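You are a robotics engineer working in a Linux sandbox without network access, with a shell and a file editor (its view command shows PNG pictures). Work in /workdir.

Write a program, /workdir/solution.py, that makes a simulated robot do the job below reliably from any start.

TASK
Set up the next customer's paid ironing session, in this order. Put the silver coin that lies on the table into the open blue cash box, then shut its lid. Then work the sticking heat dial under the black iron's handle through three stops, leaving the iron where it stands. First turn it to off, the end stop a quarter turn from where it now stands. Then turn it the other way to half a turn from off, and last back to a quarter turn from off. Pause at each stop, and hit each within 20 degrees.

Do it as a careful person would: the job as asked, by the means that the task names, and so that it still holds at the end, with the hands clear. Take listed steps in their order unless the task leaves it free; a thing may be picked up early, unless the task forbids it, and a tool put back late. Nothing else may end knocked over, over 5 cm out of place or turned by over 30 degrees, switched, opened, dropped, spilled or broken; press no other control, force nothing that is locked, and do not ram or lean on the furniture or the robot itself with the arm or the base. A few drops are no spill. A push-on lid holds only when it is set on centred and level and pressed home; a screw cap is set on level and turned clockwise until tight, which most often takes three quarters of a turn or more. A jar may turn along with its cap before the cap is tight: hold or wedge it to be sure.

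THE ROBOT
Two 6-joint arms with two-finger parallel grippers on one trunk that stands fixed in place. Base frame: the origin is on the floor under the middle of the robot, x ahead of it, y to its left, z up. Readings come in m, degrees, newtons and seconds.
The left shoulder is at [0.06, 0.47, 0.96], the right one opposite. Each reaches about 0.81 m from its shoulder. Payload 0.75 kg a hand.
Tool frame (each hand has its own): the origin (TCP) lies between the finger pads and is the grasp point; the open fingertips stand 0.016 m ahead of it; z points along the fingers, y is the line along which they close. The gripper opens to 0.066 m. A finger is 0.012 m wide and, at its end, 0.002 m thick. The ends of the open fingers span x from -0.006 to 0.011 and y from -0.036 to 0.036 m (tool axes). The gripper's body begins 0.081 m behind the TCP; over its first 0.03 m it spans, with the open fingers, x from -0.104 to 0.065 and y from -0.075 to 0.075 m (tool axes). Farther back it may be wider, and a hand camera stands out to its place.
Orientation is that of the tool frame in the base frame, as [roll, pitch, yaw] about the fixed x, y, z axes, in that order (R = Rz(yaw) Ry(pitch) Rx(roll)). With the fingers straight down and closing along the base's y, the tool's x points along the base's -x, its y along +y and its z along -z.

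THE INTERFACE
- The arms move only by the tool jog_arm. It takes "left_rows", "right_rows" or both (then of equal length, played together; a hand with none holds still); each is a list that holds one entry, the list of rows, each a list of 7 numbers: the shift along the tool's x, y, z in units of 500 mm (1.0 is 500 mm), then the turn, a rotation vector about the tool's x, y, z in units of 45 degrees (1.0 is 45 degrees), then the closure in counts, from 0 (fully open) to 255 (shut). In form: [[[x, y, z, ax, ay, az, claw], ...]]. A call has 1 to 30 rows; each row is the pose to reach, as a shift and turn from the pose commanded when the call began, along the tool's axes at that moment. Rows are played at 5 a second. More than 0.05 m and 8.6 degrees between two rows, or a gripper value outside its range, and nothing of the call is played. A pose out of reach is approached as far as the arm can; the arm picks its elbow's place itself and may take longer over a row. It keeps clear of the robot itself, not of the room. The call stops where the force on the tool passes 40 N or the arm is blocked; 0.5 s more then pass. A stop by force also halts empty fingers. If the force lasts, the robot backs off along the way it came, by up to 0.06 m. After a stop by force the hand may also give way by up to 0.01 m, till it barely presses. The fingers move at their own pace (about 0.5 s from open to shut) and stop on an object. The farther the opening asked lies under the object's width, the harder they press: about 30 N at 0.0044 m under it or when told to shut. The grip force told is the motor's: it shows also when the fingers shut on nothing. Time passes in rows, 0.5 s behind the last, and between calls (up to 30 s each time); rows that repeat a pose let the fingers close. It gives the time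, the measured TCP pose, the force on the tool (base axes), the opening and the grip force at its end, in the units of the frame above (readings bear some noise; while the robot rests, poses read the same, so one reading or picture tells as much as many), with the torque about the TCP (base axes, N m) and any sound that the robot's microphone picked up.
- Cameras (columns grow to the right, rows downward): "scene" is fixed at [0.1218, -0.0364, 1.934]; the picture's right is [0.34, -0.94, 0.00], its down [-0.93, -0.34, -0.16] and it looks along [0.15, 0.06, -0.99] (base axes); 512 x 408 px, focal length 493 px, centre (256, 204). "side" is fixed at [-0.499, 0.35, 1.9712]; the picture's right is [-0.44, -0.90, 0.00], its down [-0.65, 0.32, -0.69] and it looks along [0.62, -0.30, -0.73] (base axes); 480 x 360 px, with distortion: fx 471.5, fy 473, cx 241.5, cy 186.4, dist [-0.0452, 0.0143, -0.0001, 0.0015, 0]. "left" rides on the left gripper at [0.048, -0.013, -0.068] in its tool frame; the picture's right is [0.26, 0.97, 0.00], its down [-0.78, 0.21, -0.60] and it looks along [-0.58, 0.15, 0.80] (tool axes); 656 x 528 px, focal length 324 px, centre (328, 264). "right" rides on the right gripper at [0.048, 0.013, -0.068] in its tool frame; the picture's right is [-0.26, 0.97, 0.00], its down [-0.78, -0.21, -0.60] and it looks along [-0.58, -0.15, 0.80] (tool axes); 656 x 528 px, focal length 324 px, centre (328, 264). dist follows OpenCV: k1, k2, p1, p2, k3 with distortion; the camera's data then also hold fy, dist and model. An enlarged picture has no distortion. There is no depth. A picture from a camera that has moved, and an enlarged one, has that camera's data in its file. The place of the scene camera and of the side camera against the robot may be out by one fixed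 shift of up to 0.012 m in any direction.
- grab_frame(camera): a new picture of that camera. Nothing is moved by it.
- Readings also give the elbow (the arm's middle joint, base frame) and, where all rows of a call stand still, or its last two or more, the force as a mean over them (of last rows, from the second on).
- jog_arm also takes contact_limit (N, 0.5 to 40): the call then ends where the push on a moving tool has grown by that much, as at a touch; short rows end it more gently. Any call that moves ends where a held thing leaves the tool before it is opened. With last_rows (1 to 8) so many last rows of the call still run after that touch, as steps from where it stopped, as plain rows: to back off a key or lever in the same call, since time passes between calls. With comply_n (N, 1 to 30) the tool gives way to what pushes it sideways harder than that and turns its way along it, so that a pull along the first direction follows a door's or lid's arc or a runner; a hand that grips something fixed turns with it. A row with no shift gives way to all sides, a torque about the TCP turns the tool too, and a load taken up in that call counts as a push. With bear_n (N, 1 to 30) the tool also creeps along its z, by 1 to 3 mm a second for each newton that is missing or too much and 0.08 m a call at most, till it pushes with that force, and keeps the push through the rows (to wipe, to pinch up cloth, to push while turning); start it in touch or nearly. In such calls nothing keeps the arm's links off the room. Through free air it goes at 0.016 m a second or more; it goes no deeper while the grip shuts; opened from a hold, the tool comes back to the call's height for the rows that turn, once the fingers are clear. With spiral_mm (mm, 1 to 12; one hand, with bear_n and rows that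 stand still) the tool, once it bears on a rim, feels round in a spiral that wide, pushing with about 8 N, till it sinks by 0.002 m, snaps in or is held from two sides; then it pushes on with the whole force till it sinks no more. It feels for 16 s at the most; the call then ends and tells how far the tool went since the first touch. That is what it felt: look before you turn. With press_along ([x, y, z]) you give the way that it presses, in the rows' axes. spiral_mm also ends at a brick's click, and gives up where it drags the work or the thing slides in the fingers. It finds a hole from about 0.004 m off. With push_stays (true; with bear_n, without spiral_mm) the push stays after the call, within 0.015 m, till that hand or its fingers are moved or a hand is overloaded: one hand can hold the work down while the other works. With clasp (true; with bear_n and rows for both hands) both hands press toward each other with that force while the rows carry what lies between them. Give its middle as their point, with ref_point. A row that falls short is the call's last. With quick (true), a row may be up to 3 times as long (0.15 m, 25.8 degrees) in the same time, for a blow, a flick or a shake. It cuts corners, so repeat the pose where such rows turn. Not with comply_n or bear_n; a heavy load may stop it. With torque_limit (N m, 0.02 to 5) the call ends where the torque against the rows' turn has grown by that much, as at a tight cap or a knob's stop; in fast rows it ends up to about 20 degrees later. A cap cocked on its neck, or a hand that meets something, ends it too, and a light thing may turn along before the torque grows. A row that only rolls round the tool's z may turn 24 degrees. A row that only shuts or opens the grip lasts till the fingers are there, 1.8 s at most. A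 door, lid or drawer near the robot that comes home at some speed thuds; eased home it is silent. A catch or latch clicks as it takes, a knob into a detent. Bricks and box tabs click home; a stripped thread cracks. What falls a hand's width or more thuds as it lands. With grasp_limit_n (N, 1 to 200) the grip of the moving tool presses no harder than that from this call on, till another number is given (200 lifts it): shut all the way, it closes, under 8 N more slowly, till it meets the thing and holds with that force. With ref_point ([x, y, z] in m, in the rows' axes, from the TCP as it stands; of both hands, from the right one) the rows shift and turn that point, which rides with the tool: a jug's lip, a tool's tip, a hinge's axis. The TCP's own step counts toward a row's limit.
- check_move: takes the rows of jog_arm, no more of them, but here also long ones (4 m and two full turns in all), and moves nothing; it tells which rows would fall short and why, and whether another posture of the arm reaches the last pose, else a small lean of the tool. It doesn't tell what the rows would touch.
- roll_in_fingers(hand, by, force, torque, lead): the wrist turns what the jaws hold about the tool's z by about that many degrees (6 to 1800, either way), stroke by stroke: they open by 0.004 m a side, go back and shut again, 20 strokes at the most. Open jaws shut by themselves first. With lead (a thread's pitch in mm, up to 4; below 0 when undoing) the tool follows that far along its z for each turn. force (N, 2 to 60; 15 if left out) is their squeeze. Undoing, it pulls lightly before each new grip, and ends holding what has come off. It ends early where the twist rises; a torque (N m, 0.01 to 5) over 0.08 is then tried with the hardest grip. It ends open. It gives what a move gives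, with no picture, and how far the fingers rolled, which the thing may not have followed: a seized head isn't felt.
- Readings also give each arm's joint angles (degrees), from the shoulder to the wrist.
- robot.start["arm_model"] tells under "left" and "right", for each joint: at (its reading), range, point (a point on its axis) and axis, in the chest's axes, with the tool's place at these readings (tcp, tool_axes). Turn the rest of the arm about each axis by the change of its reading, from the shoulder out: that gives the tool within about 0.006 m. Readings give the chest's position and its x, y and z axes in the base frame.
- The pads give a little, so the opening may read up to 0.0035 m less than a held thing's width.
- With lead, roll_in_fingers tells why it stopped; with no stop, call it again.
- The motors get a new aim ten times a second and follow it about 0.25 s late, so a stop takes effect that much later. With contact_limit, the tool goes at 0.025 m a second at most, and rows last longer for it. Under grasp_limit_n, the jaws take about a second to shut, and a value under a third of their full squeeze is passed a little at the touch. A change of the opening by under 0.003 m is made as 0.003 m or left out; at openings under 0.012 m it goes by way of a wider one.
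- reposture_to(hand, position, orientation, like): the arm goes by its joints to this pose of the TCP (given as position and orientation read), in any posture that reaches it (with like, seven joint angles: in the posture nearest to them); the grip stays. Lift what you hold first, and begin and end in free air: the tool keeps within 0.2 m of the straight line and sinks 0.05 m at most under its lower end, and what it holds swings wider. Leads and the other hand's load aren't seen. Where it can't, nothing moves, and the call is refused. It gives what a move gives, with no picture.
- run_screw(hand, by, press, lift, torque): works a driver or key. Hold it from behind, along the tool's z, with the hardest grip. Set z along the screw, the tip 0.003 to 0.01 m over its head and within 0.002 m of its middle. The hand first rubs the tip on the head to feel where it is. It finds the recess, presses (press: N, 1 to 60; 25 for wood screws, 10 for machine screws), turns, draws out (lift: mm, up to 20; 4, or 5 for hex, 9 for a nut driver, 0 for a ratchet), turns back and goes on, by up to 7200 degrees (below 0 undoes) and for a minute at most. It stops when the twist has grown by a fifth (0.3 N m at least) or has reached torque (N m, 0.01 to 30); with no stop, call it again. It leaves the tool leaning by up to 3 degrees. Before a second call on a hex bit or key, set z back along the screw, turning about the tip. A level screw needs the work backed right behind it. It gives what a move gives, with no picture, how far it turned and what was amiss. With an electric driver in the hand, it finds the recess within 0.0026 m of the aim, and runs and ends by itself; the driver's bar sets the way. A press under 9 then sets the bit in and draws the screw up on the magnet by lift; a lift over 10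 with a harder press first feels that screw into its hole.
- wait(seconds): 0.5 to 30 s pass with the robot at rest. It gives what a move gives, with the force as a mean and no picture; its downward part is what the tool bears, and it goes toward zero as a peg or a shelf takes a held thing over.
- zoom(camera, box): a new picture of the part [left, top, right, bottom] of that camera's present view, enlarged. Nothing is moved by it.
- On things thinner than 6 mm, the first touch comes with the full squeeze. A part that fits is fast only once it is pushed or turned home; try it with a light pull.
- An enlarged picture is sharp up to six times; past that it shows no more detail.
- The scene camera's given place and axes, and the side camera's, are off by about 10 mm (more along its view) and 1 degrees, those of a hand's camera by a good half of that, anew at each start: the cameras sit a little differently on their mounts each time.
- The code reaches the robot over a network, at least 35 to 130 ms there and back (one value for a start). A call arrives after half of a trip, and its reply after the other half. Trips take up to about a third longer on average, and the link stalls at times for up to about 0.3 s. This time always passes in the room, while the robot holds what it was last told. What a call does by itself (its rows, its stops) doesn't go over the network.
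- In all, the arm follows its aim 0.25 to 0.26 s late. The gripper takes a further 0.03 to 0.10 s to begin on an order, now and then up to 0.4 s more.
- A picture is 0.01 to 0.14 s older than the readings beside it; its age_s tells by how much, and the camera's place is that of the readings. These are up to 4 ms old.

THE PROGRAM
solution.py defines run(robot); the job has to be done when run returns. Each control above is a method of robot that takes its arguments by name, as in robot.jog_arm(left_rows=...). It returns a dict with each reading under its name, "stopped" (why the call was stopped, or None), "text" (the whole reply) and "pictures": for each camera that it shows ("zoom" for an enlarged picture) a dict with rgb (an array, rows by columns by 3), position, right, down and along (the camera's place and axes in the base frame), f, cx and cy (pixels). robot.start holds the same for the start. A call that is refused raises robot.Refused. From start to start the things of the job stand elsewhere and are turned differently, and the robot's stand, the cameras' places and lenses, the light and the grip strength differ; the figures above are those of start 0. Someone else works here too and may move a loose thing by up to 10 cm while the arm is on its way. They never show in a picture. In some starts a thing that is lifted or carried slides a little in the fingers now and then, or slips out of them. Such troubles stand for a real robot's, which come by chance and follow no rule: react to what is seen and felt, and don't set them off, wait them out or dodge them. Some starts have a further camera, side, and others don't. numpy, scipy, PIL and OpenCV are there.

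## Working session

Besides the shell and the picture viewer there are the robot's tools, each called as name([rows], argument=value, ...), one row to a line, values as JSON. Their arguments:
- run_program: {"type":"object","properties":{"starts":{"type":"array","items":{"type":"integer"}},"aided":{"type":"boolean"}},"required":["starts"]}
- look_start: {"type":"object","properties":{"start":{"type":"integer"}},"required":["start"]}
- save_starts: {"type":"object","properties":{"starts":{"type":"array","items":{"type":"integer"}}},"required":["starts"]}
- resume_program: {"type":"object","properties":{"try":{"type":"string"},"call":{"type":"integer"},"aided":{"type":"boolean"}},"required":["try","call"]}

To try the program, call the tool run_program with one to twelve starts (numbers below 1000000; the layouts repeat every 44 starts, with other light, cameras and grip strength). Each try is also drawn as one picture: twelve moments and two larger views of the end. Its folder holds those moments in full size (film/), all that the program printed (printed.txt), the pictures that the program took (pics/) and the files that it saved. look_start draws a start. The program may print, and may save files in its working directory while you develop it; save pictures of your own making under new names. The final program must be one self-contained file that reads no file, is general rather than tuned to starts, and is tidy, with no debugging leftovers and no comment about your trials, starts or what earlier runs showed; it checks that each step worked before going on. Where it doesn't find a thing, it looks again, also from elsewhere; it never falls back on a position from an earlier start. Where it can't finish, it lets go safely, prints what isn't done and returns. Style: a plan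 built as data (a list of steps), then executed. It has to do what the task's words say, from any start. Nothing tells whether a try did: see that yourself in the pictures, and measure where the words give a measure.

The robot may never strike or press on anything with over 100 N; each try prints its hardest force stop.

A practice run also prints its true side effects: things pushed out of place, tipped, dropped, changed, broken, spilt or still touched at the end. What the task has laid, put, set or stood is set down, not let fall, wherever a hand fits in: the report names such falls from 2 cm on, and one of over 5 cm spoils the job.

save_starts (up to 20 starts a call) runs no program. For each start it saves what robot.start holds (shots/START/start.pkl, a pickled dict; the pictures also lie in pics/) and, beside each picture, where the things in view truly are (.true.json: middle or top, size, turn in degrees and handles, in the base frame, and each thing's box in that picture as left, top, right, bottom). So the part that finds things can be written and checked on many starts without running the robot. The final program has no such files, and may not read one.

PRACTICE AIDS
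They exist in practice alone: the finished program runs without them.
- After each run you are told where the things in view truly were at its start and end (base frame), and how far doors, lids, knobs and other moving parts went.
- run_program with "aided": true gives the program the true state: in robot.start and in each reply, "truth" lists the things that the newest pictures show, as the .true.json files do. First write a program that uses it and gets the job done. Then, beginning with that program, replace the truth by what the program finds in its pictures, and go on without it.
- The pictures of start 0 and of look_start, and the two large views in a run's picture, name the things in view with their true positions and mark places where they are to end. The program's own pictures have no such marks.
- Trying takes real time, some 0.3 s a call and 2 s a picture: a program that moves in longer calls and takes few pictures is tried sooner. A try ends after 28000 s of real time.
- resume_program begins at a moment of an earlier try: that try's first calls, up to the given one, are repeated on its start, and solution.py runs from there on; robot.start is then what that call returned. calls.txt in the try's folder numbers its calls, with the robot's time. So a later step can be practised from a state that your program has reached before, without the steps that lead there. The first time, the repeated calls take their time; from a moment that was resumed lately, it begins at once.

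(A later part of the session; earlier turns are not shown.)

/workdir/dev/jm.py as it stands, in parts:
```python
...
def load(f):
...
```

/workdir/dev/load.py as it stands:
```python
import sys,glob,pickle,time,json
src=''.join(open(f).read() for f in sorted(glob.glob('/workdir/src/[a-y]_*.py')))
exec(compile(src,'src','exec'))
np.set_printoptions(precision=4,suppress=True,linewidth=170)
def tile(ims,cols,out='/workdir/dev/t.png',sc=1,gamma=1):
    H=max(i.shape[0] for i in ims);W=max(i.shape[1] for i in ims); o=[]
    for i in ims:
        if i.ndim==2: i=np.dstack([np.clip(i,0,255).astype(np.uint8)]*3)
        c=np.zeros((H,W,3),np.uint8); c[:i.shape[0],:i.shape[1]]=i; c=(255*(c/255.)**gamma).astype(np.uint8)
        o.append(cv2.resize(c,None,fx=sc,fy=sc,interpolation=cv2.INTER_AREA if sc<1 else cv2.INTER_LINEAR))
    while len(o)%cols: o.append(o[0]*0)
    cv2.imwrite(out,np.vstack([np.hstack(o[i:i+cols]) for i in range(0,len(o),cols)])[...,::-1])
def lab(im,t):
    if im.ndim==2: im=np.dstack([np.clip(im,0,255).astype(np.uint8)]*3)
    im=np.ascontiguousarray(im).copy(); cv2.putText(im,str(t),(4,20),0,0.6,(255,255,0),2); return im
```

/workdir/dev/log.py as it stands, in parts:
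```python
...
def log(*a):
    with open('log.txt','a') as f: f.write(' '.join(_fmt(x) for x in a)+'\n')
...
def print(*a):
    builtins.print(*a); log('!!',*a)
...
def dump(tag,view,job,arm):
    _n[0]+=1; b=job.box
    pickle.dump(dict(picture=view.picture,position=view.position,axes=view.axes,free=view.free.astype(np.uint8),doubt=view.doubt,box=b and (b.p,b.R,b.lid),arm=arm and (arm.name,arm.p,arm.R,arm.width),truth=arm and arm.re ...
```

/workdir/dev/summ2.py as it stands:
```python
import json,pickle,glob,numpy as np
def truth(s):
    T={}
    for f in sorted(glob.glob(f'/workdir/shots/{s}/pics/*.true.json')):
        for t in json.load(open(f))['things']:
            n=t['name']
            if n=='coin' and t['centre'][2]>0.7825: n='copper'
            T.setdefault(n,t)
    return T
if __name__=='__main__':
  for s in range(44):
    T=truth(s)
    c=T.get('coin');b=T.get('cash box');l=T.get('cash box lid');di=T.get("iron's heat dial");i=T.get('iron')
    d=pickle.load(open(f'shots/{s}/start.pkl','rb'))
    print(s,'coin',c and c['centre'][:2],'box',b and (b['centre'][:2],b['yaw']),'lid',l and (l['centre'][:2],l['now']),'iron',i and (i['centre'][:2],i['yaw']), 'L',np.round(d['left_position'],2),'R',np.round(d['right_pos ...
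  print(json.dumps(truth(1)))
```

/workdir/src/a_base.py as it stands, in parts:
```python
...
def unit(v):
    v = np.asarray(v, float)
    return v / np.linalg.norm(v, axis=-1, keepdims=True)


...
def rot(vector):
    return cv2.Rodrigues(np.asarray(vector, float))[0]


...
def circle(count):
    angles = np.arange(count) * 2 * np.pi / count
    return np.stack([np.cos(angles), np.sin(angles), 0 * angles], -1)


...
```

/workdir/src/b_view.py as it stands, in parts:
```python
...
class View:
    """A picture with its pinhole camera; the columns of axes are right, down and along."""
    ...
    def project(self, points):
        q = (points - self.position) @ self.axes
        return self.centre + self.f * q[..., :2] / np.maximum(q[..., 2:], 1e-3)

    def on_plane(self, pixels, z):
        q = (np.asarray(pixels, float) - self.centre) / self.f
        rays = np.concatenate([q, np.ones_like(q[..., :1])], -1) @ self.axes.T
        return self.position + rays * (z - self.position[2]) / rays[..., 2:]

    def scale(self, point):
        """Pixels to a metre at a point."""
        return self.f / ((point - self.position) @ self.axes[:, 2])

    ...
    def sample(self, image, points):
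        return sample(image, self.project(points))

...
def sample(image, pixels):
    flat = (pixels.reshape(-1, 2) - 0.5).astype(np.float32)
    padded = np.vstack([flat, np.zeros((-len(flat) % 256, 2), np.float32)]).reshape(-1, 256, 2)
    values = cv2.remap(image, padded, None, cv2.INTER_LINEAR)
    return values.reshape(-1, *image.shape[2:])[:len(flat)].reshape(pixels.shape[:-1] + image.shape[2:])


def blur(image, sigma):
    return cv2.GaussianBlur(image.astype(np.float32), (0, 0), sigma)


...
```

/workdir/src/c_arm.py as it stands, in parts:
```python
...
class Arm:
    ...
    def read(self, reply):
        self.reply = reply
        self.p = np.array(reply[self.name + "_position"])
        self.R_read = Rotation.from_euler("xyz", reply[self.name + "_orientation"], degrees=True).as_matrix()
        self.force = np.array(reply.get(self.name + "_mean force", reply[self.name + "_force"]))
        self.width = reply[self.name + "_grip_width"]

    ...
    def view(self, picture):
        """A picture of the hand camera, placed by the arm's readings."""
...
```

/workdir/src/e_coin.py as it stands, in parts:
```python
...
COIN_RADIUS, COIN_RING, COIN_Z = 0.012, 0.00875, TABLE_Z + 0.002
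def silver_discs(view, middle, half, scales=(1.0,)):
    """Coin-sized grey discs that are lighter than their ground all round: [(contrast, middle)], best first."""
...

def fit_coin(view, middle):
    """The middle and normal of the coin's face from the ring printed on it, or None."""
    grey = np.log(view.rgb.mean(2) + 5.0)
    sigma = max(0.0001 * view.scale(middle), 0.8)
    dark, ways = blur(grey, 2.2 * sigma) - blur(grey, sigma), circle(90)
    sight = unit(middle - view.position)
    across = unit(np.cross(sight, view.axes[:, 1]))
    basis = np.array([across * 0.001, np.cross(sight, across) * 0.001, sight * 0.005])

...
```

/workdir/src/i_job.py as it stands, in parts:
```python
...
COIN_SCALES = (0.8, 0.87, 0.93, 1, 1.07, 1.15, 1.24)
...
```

View /workdir/dev/t.png

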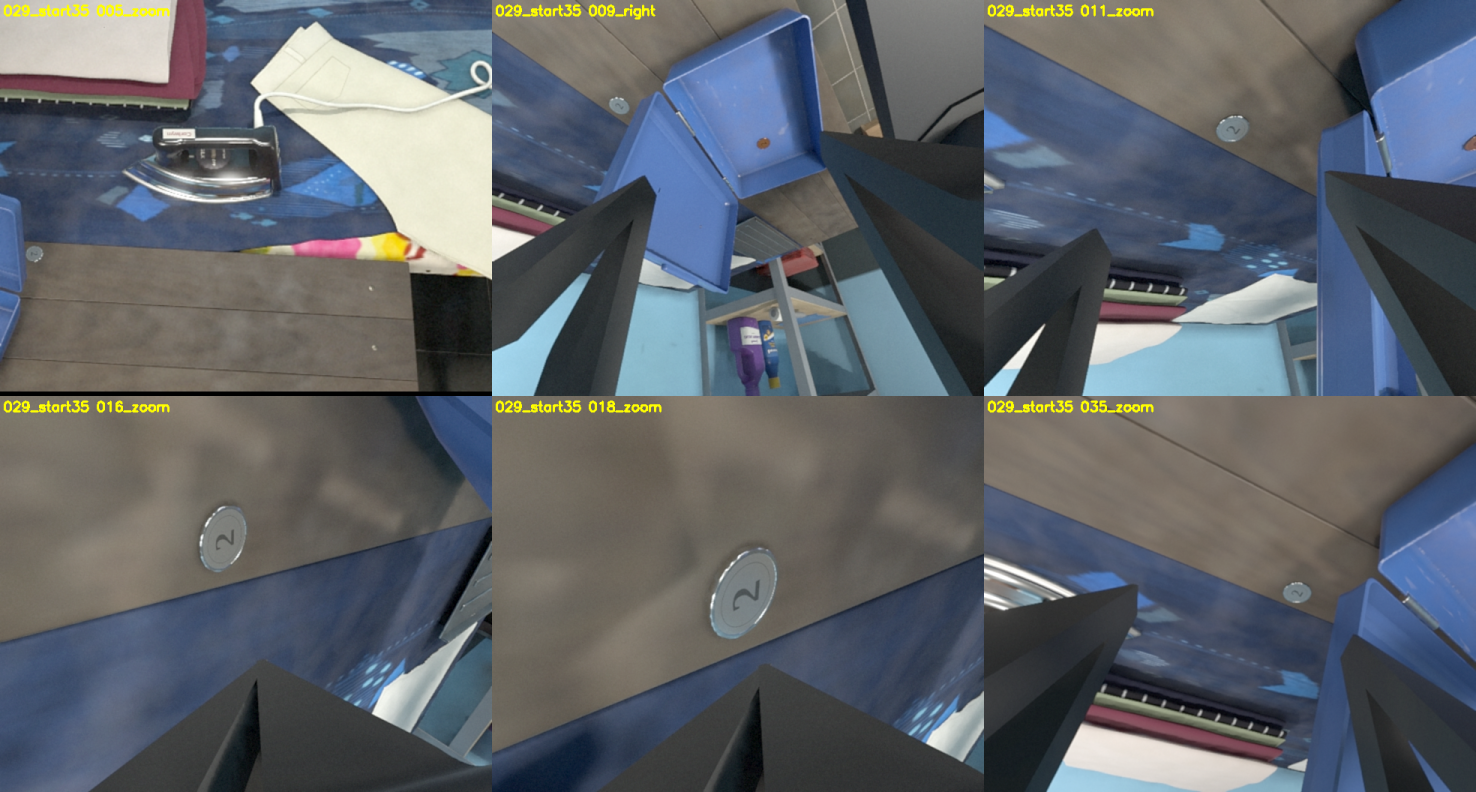

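```bash
cd /workdir && cat dev/tc.py; cat runs/029_start35/pics/018_zoom.json; grep -c "no ring" runs/029_*/log.txt; grep -c " ring 0" runs/029_*/log.txt; cat dev/tb.py | head -30
```

```text
from tb import *
for s in range(44):
    d=pickle.load(open(f'/workdir/shots/{s}/start.pkl','rb')); T=truth(s); C=np.array(T['coin']['centre'])
    v=View(d['pictures']['scene']); t=time.time()
    f=silver_discs(v,np.array([0.37,0.0,COIN_Z]),0.35); f=[x for x in f if 0.18<x[1][0]<0.6]
    r=[i for i,x in enumerate(f) if np.linalg.norm(x[1]-C)<0.05]
    print(s,(r[0],round(float(f[r[0]][0]),2)) if r else None,[round(float(x[0]),2) for i,x in enumerate(f) if i not in r[:1]][:2],'side' in d['pictures'],np.round(d['left_position'],2),np.round(d['right_position'],2),v.position.round(2))
{"position": [0.4057, -0.0056, 0.8521], "right": [-0.2545, 0.6733, 0.6942], "down": [0.6957, -0.3711, 0.615], "along": [0.6717, 0.6395, -0.3739], "f": 667.9, "cx": 391.9, "cy": 477.5, "age_s": 0.037}runs/029_start1/log.txt:24
runs/029_start10/log.txt:1
runs/029_start17/log.txt:5
runs/029_start24/log.txt:8
runs/029_start26/log.txt:8
runs/029_start33/log.txt:6
runs/029_start34/log.txt:58
runs/029_start35/log.txt:31
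runs/029_start37/log.txt:4
runs/029_start40/log.txt:2
runs/029_start41/log.txt:5
runs/029_start8/log.txt:9
runs/029_start1/log.txt:0
runs/029_start10/log.txt:5
runs/029_start17/log.txt:12
runs/029_start24/log.txt:0
runs/029_start26/log.txt:0
runs/029_start33/log.txt:6
runs/029_start34/log.txt:105
runs/029_start35/log.txt:0
runs/029_start37/log.txt:10
runs/029_start40/log.txt:4
runs/029_start41/log.txt:8
runs/029_start8/log.txt:6
from load import *
from summ2 import truth
class FR: pass
def handview(d,name):
    r=FR(); r.start=d; a=Arm(r,name); return a.view(d['pictures'][name])
def draw(v,b,tag):
    im=v.rgb.copy(); im[v.free<.5]//=2; im[...,0][v.free<.5]+=60
    if b:
        for q in v.project(b.edges(v)[0]): cv2.circle(im,tuple(np.round(q-.5).astype(int)),2 if v.size[0]>600 else 1,(255,255,0),-1)
    return lab(im,tag)
def report(s,v,b,T,t):
    B=T['cash box']; f=getattr(v,'fits',[])
    if b is None: print(s,'NONE',[round(x[0]) for x in f[:2]]); return False
    e=(b.p-[*B['centre'][:2],.78])*1e3; dy=wrap(bearing(b.R[:,0])-B['yaw'])
    if b.lid==0: dy=wrap(2*dy)/2
    other=[x[0] for x in f if np.linalg.norm(x[1].p-b.p)>0.015 or x[1].lid!=b.lid or abs(wrap(bearing(x[1].R[:,0])-bearing(b.R[:,0])))>8]
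    ok=np.linalg.norm(e)<50 and abs(dy)<6 and abs(b.lid-T['cash box lid']['now'])<5
    print(s,'' if ok else 'BAD','%.0f/%.0f'%(f[0][0],max(other,default=0)),e.round(0),'%.1f'%dy,b.lid,'%.1fs'%t,end=' | '); return ok
if __name__=='__main__':
  cam=sys.argv[1]; ims=[]
  for s in [int(k) for k in sys.argv[2:]] or list(range(44))+[44,45,88,89,132]:
    d=pickle.load(open(f'/workdir/shots/{s}/start.pkl','rb')); T=truth(s)
    v=View(d['pictures']['scene']) if cam=='scene' else handview(d,cam)
    t=time.time(); b=find_box(v,np.array([0.4,0.15,0.8]),0.4)
    if not report(s,v,b,T,time.time()-t) or len(sys.argv)>2: ims.append(draw(v,b,s))
  if ims: tile(ims[:12],min(4,len(ims)),sc=0.75 if cam!='scene' else 0.9,gamma=.8)
```

```bash
cd /workdir && cat > dev/coinset.py <<'E'
from load import *
import os
def loadview(f):
    j=json.load(open(f[:-4]+'.json')); j['rgb']=cv2.imread(f)[...,::-1].copy(); return View(j)
if __name__=='__main__':
  out=[]
  for r in sorted(glob.glob('/workdir/runs/029_*')+glob.glob('/workdir/runs/026_*')):
    n=0
    for f in sorted(glob.glob(r+'/pics/*_zoom.png')):
        v=loadview(f)
        if v.position[2]>1.2 or v.position[0]>0.47 : continue
        c=v.on_plane(v.size/2,0.782)
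        if not 0<(c-v.position)@v.axes[:,2]<0.35: continue
        d=silver_discs(v,c,0.05,COIN_SCALES)
        if not d or d[0][0]<0.2: continue
        face=fit_coin(v,d[0][1])
        out.append((f,d[0][0],d[0][1],v.scale(d[0][1]),v.share)); n+=1
        if n>=9: break
    print(r[-11:],' '.join('%.2f/%d/%.2f'%(o[1],o[3]/1000,o[4]) for o in out[len(out)-n:]))
  pickle.dump(out,open('/workdir/dev/coinset.pkl','wb'))
E
cd dev && time python coinset.py
```

```text
026_start10 0.77/1/0.00 0.53/3/0.69 0.48/6/0.88 0.48/8/0.88 0.45/8/0.86 0.46/8/0.90 0.74/1/0.48 0.51/3/0.59 0.47/6/0.87
026_start12 0.80/1/0.22 0.60/3/0.64 0.43/6/0.89 0.40/7/0.99 0.54/7/0.96 0.46/5/0.82
026_start13 0.68/1/0.36 0.54/3/0.42 0.49/6/0.32 0.49/7/0.80 0.45/7/0.78 0.68/1/0.38 0.60/3/0.36 0.59/6/0.37 0.56/7/0.81
026_start14 0.64/3/0.53 0.44/5/0.87 0.36/8/0.90 0.54/8/0.91 0.27/5/0.79
026_start17 
026_start18 0.73/1/0.00 0.74/3/0.00 0.58/6/0.88 0.63/7/0.93 0.68/7/0.93 0.53/2/0.34 0.46/3/0.48 0.28/6/0.91 0.24/7/0.96
/026_start2 0.72/3/0.59 0.70/5/0.47 0.64/7/0.87 0.56/8/0.39 0.48/5/0.73
026_start20 0.72/1/0.40 0.33/3/0.64 0.31/6/0.86 0.31/8/0.89 0.41/8/0.41 0.30/5/0.87
026_start22 0.82/1/0.24 0.62/3/0.56 0.45/6/0.86 0.35/8/1.00 0.45/7/0.97 0.46/7/0.90 0.57/5/0.38
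/026_start3 0.80/3/0.54 0.55/5/0.87 0.63/7/0.92 0.72/7/0.91 0.55/5/0.83
/026_start6 0.71/1/0.41 0.47/3/0.63 0.46/5/0.86 0.41/7/0.90 0.48/7/0.96 0.45/5/0.81 0.73/2/0.43 0.78/4/0.72 0.75/6/0.91
/026_start8 0.37/1/0.33 0.57/3/0.74 0.49/1/0.36 0.54/3/0.67 0.50/5/0.87 0.44/7/0.94 0.57/7/0.97 0.57/7/0.98
/029_start1 0.28/1/0.37 0.24/3/0.57 0.29/1/0.37 0.25/3/0.42 0.29/1/0.30 0.22/3/0.47 0.28/1/0.26 0.24/3/0.53 0.28/1/0.40
029_start10 0.77/1/0.00 0.53/3/0.69 0.50/6/0.86 0.49/8/0.92 0.49/8/0.89 0.54/5/0.86
029_start17 0.41/1/0.41 0.49/3/0.67 0.40/6/0.87 0.23/7/0.93 0.46/5/0.84 0.75/2/0.46 0.77/3/0.22 0.65/6/0.89 0.30/7/0.92
029_start24 0.42/1/0.43 0.42/1/0.43 0.43/1/0.38 0.41/1/0.34 0.42/1/0.42 0.38/1/0.46 0.42/1/0.37
029_start26 0.71/1/0.40 0.70/1/0.41 0.69/1/0.39 0.69/1/0.38 0.69/1/0.32 0.69/1/0.40
029_start33 0.47/3/0.54 0.46/6/0.83 0.43/7/0.92 0.42/7/0.90 0.44/5/0.78 0.72/1/0.37 0.73/3/0.62 0.73/5/0.40 0.81/7/0.56
029_start34 0.42/3/0.64 0.47/5/0.84 0.49/7/0.98 0.54/7/0.93 0.43/5/0.81 0.54/1/0.37 0.46/3/0.68 0.42/5/0.86 0.26/7/0.94
029_start35 0.40/3/0.54 0.37/5/0.41 0.37/1/0.19 0.40/3/0.42 0.37/5/0.62 0.37/1/0.22 0.34/1/0.33 0.38/3/0.46 0.37/5/0.32
029_start37 0.48/1/0.36 0.55/3/0.66 0.40/6/0.89 0.35/7/0.96 0.42/7/0.97 0.42/7/0.97 0.43/5/0.86 0.70/1/0.43 0.72/3/0.54
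029_start40 0.50/1/0.43 0.54/3/0.67 0.44/6/0.88 0.31/7/0.97 0.39/7/0.94 0.27/5/0.83
029_start41 0.55/1/0.36 0.50/3/0.58 0.40/5/0.82 0.37/7/0.86 0.40/7/0.83 0.52/1/0.41 0.47/3/0.78 0.45/6/0.90 0.34/8/0.97
/029_start8 0.44/1/0.36 0.49/3/0.67 0.42/5/0.92 0.28/7/0.96 0.27/6/0.32 0.39/1/0.34 0.55/3/0.67 0.75/3/0.62 0.79/6/0.61
real	1m10.326s
user	1m8.721s
sys	0m1.157s
```

```bash
cd /workdir/dev && cat > s.py <<'E'
from coinset import *
S=pickle.load(open('coinset.pkl','rb'))
S=[s for s in S if s[3]>2500 and s[4]<0.7]
print(len(S))
ims=[]
for f,c,m,sc,sh in S[::2][:24]:
    v=loadview(f); q=v.project(m); h=0.017*sc
    M=np.array([[120/h,0,120-q[0]*120/h],[0,120/h,120-q[1]*120/h]])
    ims.append(lab(cv2.warpAffine(v.rgb,M,(240,240),flags=cv2.INTER_CUBIC),'%s %d %.2f'%(f.split('start')[1][:2],sc/1000,sh)))
tile(ims,6,gamma=0.8)
E
python s.py
```

```text
48
```

View /workdir/dev/t.png

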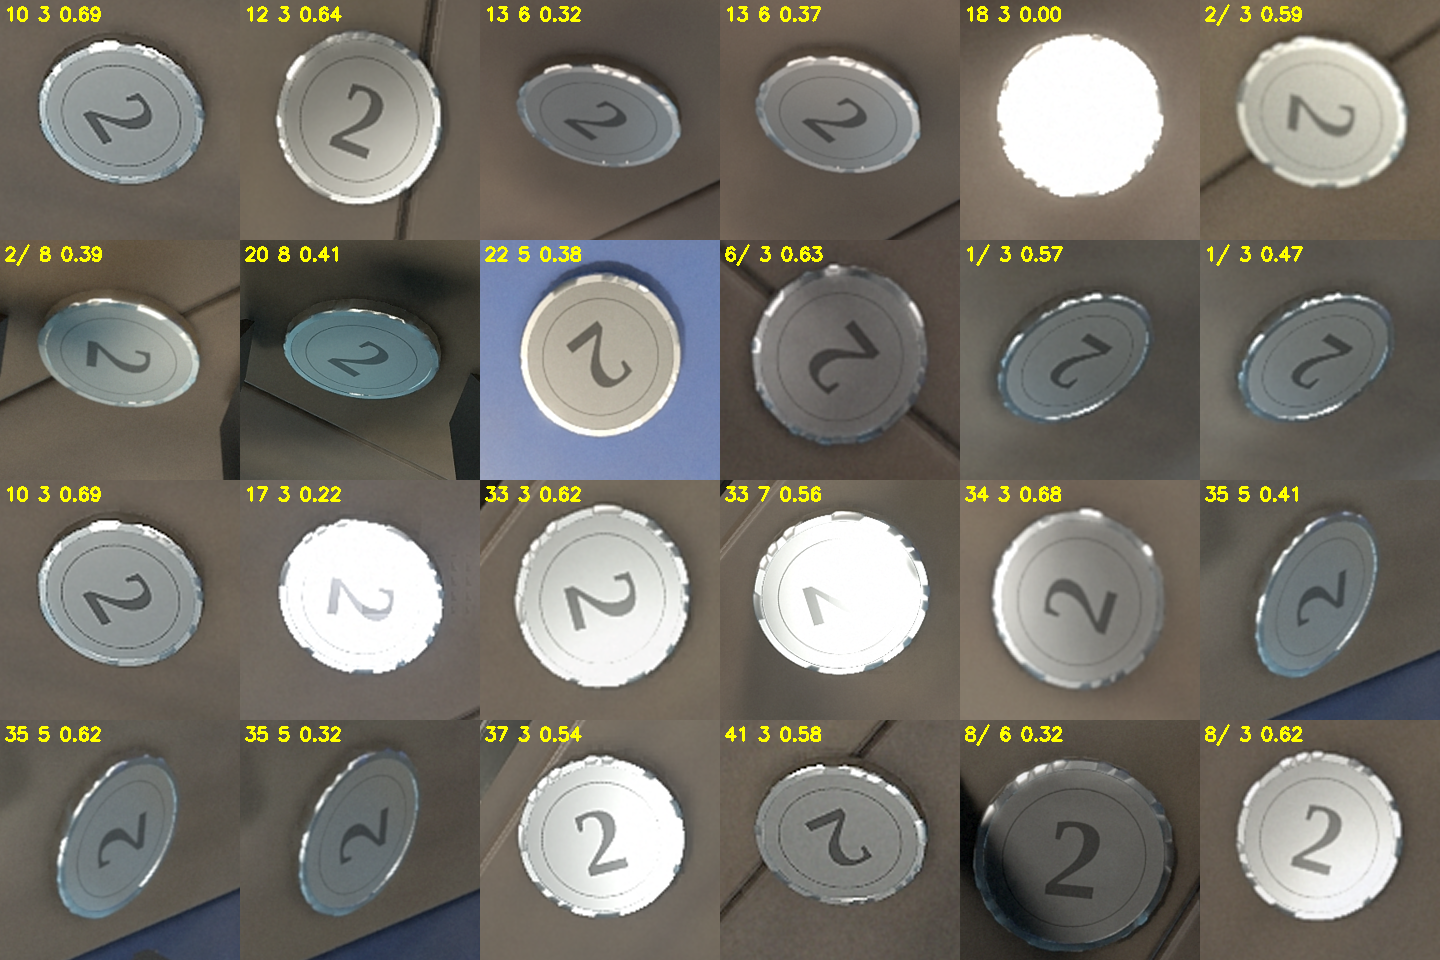

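```bash
cd /workdir && python - <<'E'
s=open('src/e_coin.py').read()
i=s.index('def fit_coin')
s=s[:i]+'''def best_ellipse(radii, ways, weights):
    """The ellipse of about the ring's size that gathers most of the weights (radii by ways): its radius along each way."""
    def terms(points):
        x, y = points[..., 0], points[..., 1]
        return np.stack([x * x, x * y, y * y, x, y], -1)

    random, n = np.random.default_rng(0), len(ways)
    picks = (random.integers(0, n // 6, (3000, 5)) + np.arange(5) * n // 5 + random.integers(0, n, (3000, 1))) % n
    conics = np.linalg.pinv(terms(ways * radii[weights.argmax(0), None] / COIN_RING)[picks]).sum(-1)
    a, b = conics[:, :3] @ terms(ways)[:, :3].T, conics[:, 3:] @ ways[:, :2].T
    found = 2 * COIN_RING / np.maximum(b + np.sqrt(np.abs(b * b + 4 * a)), 0.1)
    gathered = weights[np.searchsorted(radii[:-1], found), np.arange(n)] * (np.abs(found - COIN_RING) < 0.003)
    return found[(gathered.sum(1) * (np.abs(found.mean(1) - COIN_RING) < 0.0013)).argmax()]


def fit_coin(view, middle):
    """The middle and normal of the coin's face from the ring printed on it, or None."""
    pixel, ways = 1 / view.scale(middle), circle(90)
    grey = blur(np.log(view.rgb.mean(2) + 5.0), max(0.00007 / pixel, 0.6))
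    gap, noise = max(0.0004, 2 * pixel), max(0.00003, 0.2 * pixel)
    sight = unit(middle - view.position)
    across = unit(np.cross(sight, view.axes[:, 1]))
    basis = np.array([across * 0.001, np.cross(sight, across) * 0.001, sight * 0.005])

    def pose(x):
        return middle + x[:3] @ basis, rot([x[3] * 0.05, x[4] * 0.05, 0])

    def ring(x, radii):
        p, R = pose(x)
        return view.project(p + (ways @ R.T) * radii[..., None])

    def darkness(x, radii):
        inner, on, outer = (sample(grey, ring(x, radii[:, None] + offset)) for offset in (-gap, 0, gap))
        return np.minimum(inner, outer) - on

    def misfit(x):
        p, R = pose(x)
        flat = View(view.picture, (view.position - p) @ R, R.T @ view.axes).on_plane(pixels, 0)
        return (np.linalg.norm(flat, axis=1) - COIN_RING) / noise

    x, radii = np.zeros(5), COIN_RING + np.linspace(-0.003, 0.003, 121)
    pixels, clear = ring(x, best_ellipse(radii, ways, np.tanh(darkness(x, radii) / 0.05))), True
    for reach in (0.0005, 0.0004, 0.0004):
        x = least_squares(lambda x: np.r_[misfit(x) * clear, x[3:]], x, loss="cauchy", f_scale=2).x
        radii = COIN_RING + np.linspace(-reach, reach, 41)
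        dark = darkness(x, radii)
        pixels, clear = ring(x, radii[dark.argmax(0)]), dark.max(0) > 0.012
    share = np.mean(clear & (np.abs(misfit(x)) < 2))
    p, R = pose(x)
    view.share = share
    return (p, R[:, 2]) if share > 0.55 else None


'''
open('src/e_coin.py','w').write(s)
E
cd dev && cat > s.py <<'E'
from coinset import *
S=pickle.load(open('coinset.pkl','rb'))
last=None; t=time.time()
for f,c,m,sc,sh in S:
    v=loadview(f); r=f.split('/')[3]
    if r!=last: print('\n'+r,end=' '); last=r
    face=fit_coin(v,m)
    print('%d/%.2f'%(sc/1000,v.share)+('/%.0f'%(face[0][2]*1000-782) if face else ''),end=' ')
print(time.time()-t,len(S))
# negatives
sh=[]
for f,c,m,sc,_ in S[::3]:
    v=loadview(f)
    for d in ([0.03,0,0],[0,0.012,0]):
        fit_coin(v,m+d); sh.append(v.share)
print(np.sort(sh)[-10:])
E
python s.py
```

```text
026_start10 1/0.00 3/0.94/3 6/0.89/1 8/0.94/-1 8/0.90/-1 8/0.94/-1 1/0.93/-4 3/0.98/-4 6/0.98/-4 
026_start12 1/0.52 3/0.98/4 6/0.97/4 7/1.00/4 7/0.97/4 5/0.94/7 
026_start13 1/0.92/1 3/1.00/1 6/0.92/1 7/1.00/2 7/0.91/2 1/0.81/0 3/0.98/1 6/1.00/2 7/0.96/2 
026_start14 3/0.93/2 5/0.99/1 8/0.96/1 8/0.93/1 5/0.97/7 
026_start18 1/0.00 3/0.00 6/0.92/5 7/0.96/5 7/0.96/5 2/0.94/9 3/0.66/9 6/0.97/7 7/0.97/7 
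026_start2 3/0.99/-13 5/0.96/-12 7/0.93/-12 8/0.94/-12 5/0.93/-6 
026_start20 1/0.94/-13 3/0.97/-0 6/0.90/-2 8/0.94/-2 8/0.91/-2 5/0.98/-2 
026_start22 1/0.49 3/0.96/-3 6/0.97/-3 8/0.99/-4 7/0.97/-4 7/0.98/-4 5/0.96/-0 
026_start3 3/0.81/9 5/0.93/9 7/0.98/9 7/0.93/10 5/0.97/14 
026_start6 1/0.88/4 3/0.93/2 5/0.96/3 7/0.97/3 7/0.99/3 5/0.97/2 2/0.96/19 4/0.99/18 6/1.00/19 
026_start8 1/0.89/3 3/0.97/3 1/0.88/4 3/0.97/2 5/0.99/2 7/0.96/2 7/0.92/1 7/0.98/2 
029_start1 1/0.93/11 3/0.84/12 1/0.96/11 3/0.84/12 1/0.93/11 3/0.48 1/0.94/11 3/0.84/12 1/0.92/11 
029_start10 1/0.00 3/1.00/3 6/0.89/1 8/0.91/-1 8/0.94/-1 5/0.97/6 
029_start17 1/0.90/-12 3/0.99/-11 6/0.96/-10 7/0.94/-10 5/0.98/-10 2/0.93/2 3/0.38 6/0.97/3 7/0.96/2 
029_start24 1/0.92/2 1/0.94/2 1/0.96/-1 1/0.91/1 1/0.96/2 1/0.98/1 1/0.97/0 
029_start26 1/0.90/7 1/0.97/5 1/0.94/4 1/0.98/5 1/0.92/6 1/0.93/5 
029_start33 3/0.97/-0 6/0.96/-0 7/0.98/-2 7/0.96/-2 5/0.98/-4 1/0.92/1 3/0.92/2 5/0.50 7/0.62/1 
029_start34 3/0.99/1 5/0.93/1 7/1.00/1 7/0.98/1 5/0.99/-0 1/0.94/-2 3/0.98/-1 5/0.98/0 7/0.98/0 
029_start35 3/0.90/-12 5/0.96/-10 1/0.78/5 3/0.84/-12 5/0.91/-10 1/0.69/6 1/0.82/-0 3/0.88/-12 5/0.90/-10 
029_start37 1/0.92/6 3/0.97/8 6/0.94/8 7/0.97/8 7/0.97/8 7/0.96/8 5/0.97/9 1/0.93/5 3/0.83/5 
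029_start40 1/0.97/-3 3/0.99/-3 6/0.96/-4 7/0.98/-4 7/0.99/-3 5/1.00/3 
029_start41 1/0.93/0 3/0.94/-0 5/0.91/0 7/0.90/0 7/0.88/0 1/0.99/7 3/0.96/5 6/0.98/6 8/0.98/6 
029_start8 1/0.88/3 3/0.94/2 5/1.00/2 7/0.98/2 6/0.94/2 1/0.96/2 3/0.96/2 3/0.98/4 6/0.67/3 10.107859373092651 175
[0.2111 0.2111 0.2111 0.2222 0.2222 0.2222 0.2333 0.2556 0.3    0.3667]
```

```bash
cd /workdir && for r in 029_start41 029_start8 029_start17 026_start13 026_start18 026_start8; do echo == $r; grep -n -B4 -A3 -E "STOP|slipped|missed" runs/$r/log.txt | cut -c1-250 | head -24; done
```

```text
== 029_start41
14-  ring 0.40 [0.327 -0.152 0.780] [-3.1 0.7 0.0]
15-  miss -0.961 2.52
16-  width 0.0232
17-lay left 24 [0.315 0.211 0.784]
18:STOP t: 52.8 | left_position: [0.3084, 0.2096, 0.9146] | left_orientation: [-179.2, 3.6, 54.9] | left_force: [0.9, -1.7, -0.4] | left_wrist_torque: [-0.17, -0.04, 0.05] | left_grip_width: 0.0 | left_gripper_force: 16.7 | left_joint angles: [44.3, 
19-!! Trying to put the coin into the cash box: the left arm was stopped: stopped in row 22 (left hand): the held thing left the tool; the commanded pose is now the measured one.
20-  cost left 35 24.4
21-  cost right 0 inf
== 029_start8
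12-  ring 0.31 [0.298 0.069 0.782] [-0.963 0.397 0.000]
13-  ring 0.30 [0.298 0.069 0.782] [-1.4 -0.1 0.0]
14-  miss 0.297 0.875
15-  width 0.0229
16:STOP t: 43.6 | left_position: [0.2997, 0.056, 0.8422] | left_orientation: [-178.6, -15.0, 100.8] | left_force: [2.2, -4.9, 0.4] | left_wrist_torque: [0.14, -0.06, -0.01] | left_grip_width: 0.0 | left_gripper_force: 25.7 | left_joint angles: [61.3,
17-!! Trying to put the coin into the cash box: the left arm was stopped: stopped in row 3 (left hand): the held thing left the tool; the commanded pose is now the measured one.
18-  cost left 24.2 19.7
19-  cost right 32.8 inf
== 029_start17
28-  ring 0.48 [0.285 -0.076 0.783] [2.5 0.2 0.0]
29-  miss 1.07 0.286
30-  width 0.023
31-lay left 28 [0.363 0.293 0.784]
32:STOP t: 100.7 | left_position: [0.2735, -0.0258, 1.0785] | left_orientation: [178.3, 15.1, 134.9] | left_force: [-8.6, 24.4, -11.9] | left_wrist_torque: [0.0, 0.02, 0.02] | left_grip_width: 0.0 | left_gripper_force: 25.7 | left_joint angles: [69.6
33-!! Trying to put the coin into the cash box: the left arm was stopped: stopped in row 13 (left hand): the held thing left the tool; the commanded pose is now the measured one.
34-  cost left 17.9 28.5
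35-  cost right 0 inf
== 026_start13
== 026_start18
13-  miss [-1.9 -0.1 0.1]
14-  width 0.023
15-lay left 32 [0.393 0.165 0.784] -120 0
16-  rests [0.0 0.0 3.5] 0
17:!! Trying to put the coin into the cash box: the coin slipped from the fingers.
18-carrier ((52 left False) (95 left True) (158 right False) (79 right True))
19-inspect ([0.399 0.167 0.782] -97.9 105 [-0.021 -0.018 1.000]) (49 49 49)
20-  box [0.392 0.161 0.780] -98 [0.5 1.3 0.0]
== 026_start8
```

```bash
cd /workdir && for r in runs/029_start{8,10,17,33,37,40,41}; do echo == $r; grep -E -B3 -A5 "^lay.*0.784" $r/log.txt | grep -E "ring|rests|lay" | cut -c1-100; done; cat > dev/s.py <<'E'
from load import *
for r in sorted(glob.glob('/workdir/runs/029_*')):
    o=[]
    for f in sorted(glob.glob(r+'/inspect_*.pkl')):
        d=pickle.load(open(f,'rb'))
        o+= [tuple(np.round(t['centre'][:2],2)) for t in d['truth'] or [] if t['name']=='cash box']
    print(r[-8:],[tuple(map(float,k)) for k in set(o)])
E
cd dev; python s.py
```

```text
== runs/029_start8
  ring 0.80 [0.255 -0.012 0.782] [-0.761 -0.432 0.000]
lay left 20 [0.368 0.308 0.784]
  rests 0.4 0.0229
  ring 0.26 [0.369 0.308 0.785] [-0.757 -0.259 0.000]
== runs/029_start10
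  ring 0.55 [0.447 -0.047 0.784] [4.8 -0.9 0.0]
lay left 23 [0.338 0.157 0.784]
  rests -0.4 0.0231
  ring 0.50 [0.342 0.160 0.783] [4.2 0.7 0.0]
== runs/029_start17
  ring 0.48 [0.285 -0.076 0.783] [2.5 0.2 0.0]
lay left 28 [0.363 0.293 0.784]
  ring 0.77 [0.256 -0.030 0.782] [2.9 0.2 0.0]
lay left 29 [0.362 0.292 0.784]
  rests -0.2 0.0227
  ring 0.26 [0.366 0.293 0.784] [3.1 0.9 0.0]
== runs/029_start33
  ring 0.82 [0.294 -0.034 0.780] [1.227 0.912 0.000]
lay left 25 [0.424 0.096 0.784]
  rests -0.6 0.0229
  ring 0.50 [0.422 0.093 0.784] [1.9 0.7 0.0]
== runs/029_start37
  ring 0.57 [0.289 -0.072 0.784] [-3.1 -0.9 0.0]
lay left 13 [0.380 0.143 0.784]
  rests 2.11 0.023
  ring 0.34 [0.379 0.145 0.787] [-3.5 -0.0 0.0]
== runs/029_start40
  ring 0.39 [0.371 -0.195 0.780] [0.016 0.969 0.000]
lay right 69 [0.368 0.036 0.784]
  rests 1.49 0.023
  ring 0.27 [0.372 0.038 0.785] [-0.495 -0.061 0.000]
== runs/029_start41
  ring 0.40 [0.327 -0.152 0.780] [-3.1 0.7 0.0]
lay left 24 [0.315 0.211 0.784]
  ring 0.54 [0.319 0.219 0.785] [-2.9 0.5 0.0]
lay left 24 [0.314 0.211 0.784]
  rests 0.9 0.0232
  ring 0.52 [0.314 0.209 0.785] [-2.6 0.9 0.0]
9_start1 []
_start10 [(0.33, 0.16)]
_start17 [(0.36, 0.28)]
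_start24 [(0.38, 0.26)]
_start26 [(0.4, 0.22)]
_start33 [(0.43, 0.1)]
_start34 [(0.41, 0.16)]
_start35 [(0.34, 0.23)]
_start37 [(0.38, 0.14)]
_start40 [(0.41, 0.05)]
_start41 [(0.32, 0.21)]
9_start8 [(0.37, 0.31)]
```

```bash
cd /workdir && python - <<'E'
import sys; sys.path.insert(0,'dev')
from summ2 import truth
print([truth(s).get("iron's heat dial",{}).get('now') for s in range(44)])
print(truth(3)['iron'])
E
grep -h "^  dial" runs/029_start{8,10,40,41,33}/log.txt | cut -c1-110; cat runs/029_start40/printed.txt | tail -5
```

```text
[90.0, 90.0, 90.0, 90.0, 90.0, 90.0, 90.0, 90.0, 90.0, 90.0, 90.0, 90.0, 90.0, 90.0, 90.0, 90.0, 90.0, 90.0, 90.0, 90.0, 90.0, 90.0, 90.0, 90.0, 90.0, 90.0, 90.0, 90.0, 90.0, 90.0, 90.0, 90.0, 90.0, 90.0, 90.0, 90.0, 90.0, 90.0, 90.0, 90.0, 90.0, 90.0, 90.0, 90.0]
  dial [0.609 -0.272 0.843] index 177.9 True angle 90.5 q 2.2 (90)
  dial [0.611 -0.275 0.845] index 176.9 True angle 90.7 q 2.6 (90)
  dial [0.612 -0.275 0.845] index 176.9 False angle 44.7 q 2.5 (44.4)
  dial [0.611 -0.276 0.845] index 176.9 False angle 3.0 q 2.4 (2.3)
  dial [0.610 -0.276 0.843] index 176.9 False angle 3.0 q 2.4 (2.3)
  dial [0.611 -0.275 0.845] index 176.9 False angle 63.1 q 2.2 (62.5)
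  dial [0.612 -0.275 0.845] index 176.9 True angle 122.4 q 2.5 (122)
  dial [0.612 -0.275 0.845] index 176.9 True angle 178.5 q 2.3 (178)
  dial [0.613 -0.275 0.845] index 176.9 True angle 178.5 q 2.3 (178)
  dial [0.612 -0.275 0.845] index 176.9 True angle 139.0 q 2.3 (138)
  dial [0.613 -0.275 0.845] index 176.9 True angle 91.0 q 2.6 (90.3)
  dial [0.587 -0.280 0.834] index 116.9 True angle 89.5 q 2.3 (90)
  dial [0.587 -0.279 0.834] index 115.9 True angle 90.5 q 2.2 (90)
  dial [0.587 -0.279 0.835] index 115.9 False angle 44.8 q 2.3 (43.7)
  dial [0.587 -0.279 0.835] index 115.9 True angle 1.5 q 2.2 (0.3)
  dial [0.588 -0.279 0.834] index 115.4 True angle 2.0 q 2.2 (0.3)
  dial [0.589 -0.278 0.835] index 115.4 False angle 66.5 q 2.6 (65.8)
  dial [0.589 -0.277 0.834] index 115.4 False angle 130.0 q 2.7 (129)
  dial [0.589 -0.277 0.834] index 114.9 True angle 182.5 q 2.2 (181)
  dial [0.590 -0.276 0.834] index 114.9 False angle 182.3 q 2.2 (181)
  dial [0.592 -0.276 0.834] index 115.9 True angle 133.4 q 2.7 (133)
  dial [0.592 -0.276 0.835] index 115.9 False angle 89.0 q 2.1 (88.4)
  dial [0.618 -0.325 0.834] index 106.2 True angle 90.0 q 2.3 (90)
  dial [0.617 -0.322 0.834] index 106.2 False angle 90.7 q 2.2 (90)
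  dial [0.617 -0.323 0.834] index 106.2 False angle 37.5 q 2.3 (36.5)
  dial [0.617 -0.323 0.834] index 106.2 False angle 1.3 q 2.2 (0.1)
  dial [0.618 -0.322 0.834] index 106.2 False angle 1.3 q 2.2 (0.1)
  dial [0.619 -0.321 0.834] index 106.2 False angle 61.6 q 2.7 (61.1)
  dial [0.620 -0.321 0.834] index 106.2 False angle 120.2 q 2.5 (120)
  dial [0.622 -0.320 0.834] index 106.2 False angle 179.4 q 2.2 (180)
  dial [0.623 -0.320 0.834] index 106.2 False angle 179.3 q 2.3 (180)
  dial [0.624 -0.320 0.834] index 106.2 False angle 134.0 q 2.7 (134)
  dial [0.625 -0.319 0.834] index 106.2 False angle 81.9 q 2.4 (81.6)
  dial [0.625 -0.319 0.834] index 126.2 True angle 67.0 q 2.2 (86.8)
  dial [0.625 -0.319 0.834] index 126.2 False angle 97.9 q 2.4 (117)
  dial [0.570 -0.203 0.836] index -75.4 True angle 89.5 q 1.7 (90)
  dial [0.569 -0.204 0.836] index -75.4 True angle 89.5 q 2.1 (90)
  dial [0.569 -0.203 0.836] index -75.9 True angle 43.3 q 2.4 (43.4)
  dial [0.569 -0.204 0.836] index -76.4 True angle 0.4 q 2.1 (0)
  dial [0.569 -0.203 0.836] index -75.9 True angle -0.2 q 2.2 (0)
  dial [0.569 -0.203 0.836] index -75.9 True angle 66.3 q 2.0 (66.6)
  dial [0.569 -0.204 0.836] index -75.9 True angle 124.6 q 2.5 (125)
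  dial [0.569 -0.204 0.836] index -75.4 True angle 185.5 q 2.0 (186)
  dial [0.570 -0.204 0.836] index -75.4 True angle 185.5 q 2.0 (186)
  dial [0.571 -0.203 0.836] index -75.4 True angle 133.0 q 2.6 (133)
  dial [0.571 -0.203 0.836] index -75.4 True angle 85.0 q 1.9 (85.3)
  dial [0.612 -0.241 0.837] index -87.3 True angle 89.5 q 1.8 (90)
  dial [0.609 -0.242 0.836] index -86.8 True angle 89.5 q 2.2 (90)
  dial [0.609 -0.242 0.837] index -87.3 True angle 41.0 q 2.5 (41.3)
  dial [0.610 -0.242 0.837] index -87.3 True angle -0.3 q 2.2 (0)
  dial [0.611 -0.242 0.837] index -87.3 True angle -0.2 q 2.2 (0)
  dial [0.610 -0.242 0.836] index -87.3 True angle 63.1 q 2.1 (63.5)
  dial [0.610 -0.242 0.836] index -87.3 True angle 125.0 q 2.6 (125)
  dial [0.610 -0.243 0.836] index -86.8 True angle 178.7 q 2.1 (179)
  dial [0.611 -0.243 0.836] index -86.8 True angle 178.6 q 2.1 (179)
  dial [0.610 -0.242 0.836] index -86.8 True angle 126.8 q 2.5 (128)
  dial [0.610 -0.242 0.836] index -86.8 True angle 82.4 q 2.0 (83)
Done.Traceback (most recent call last):
  File "<stdin>", line 4, in <module>
KeyError: 'iron'
```

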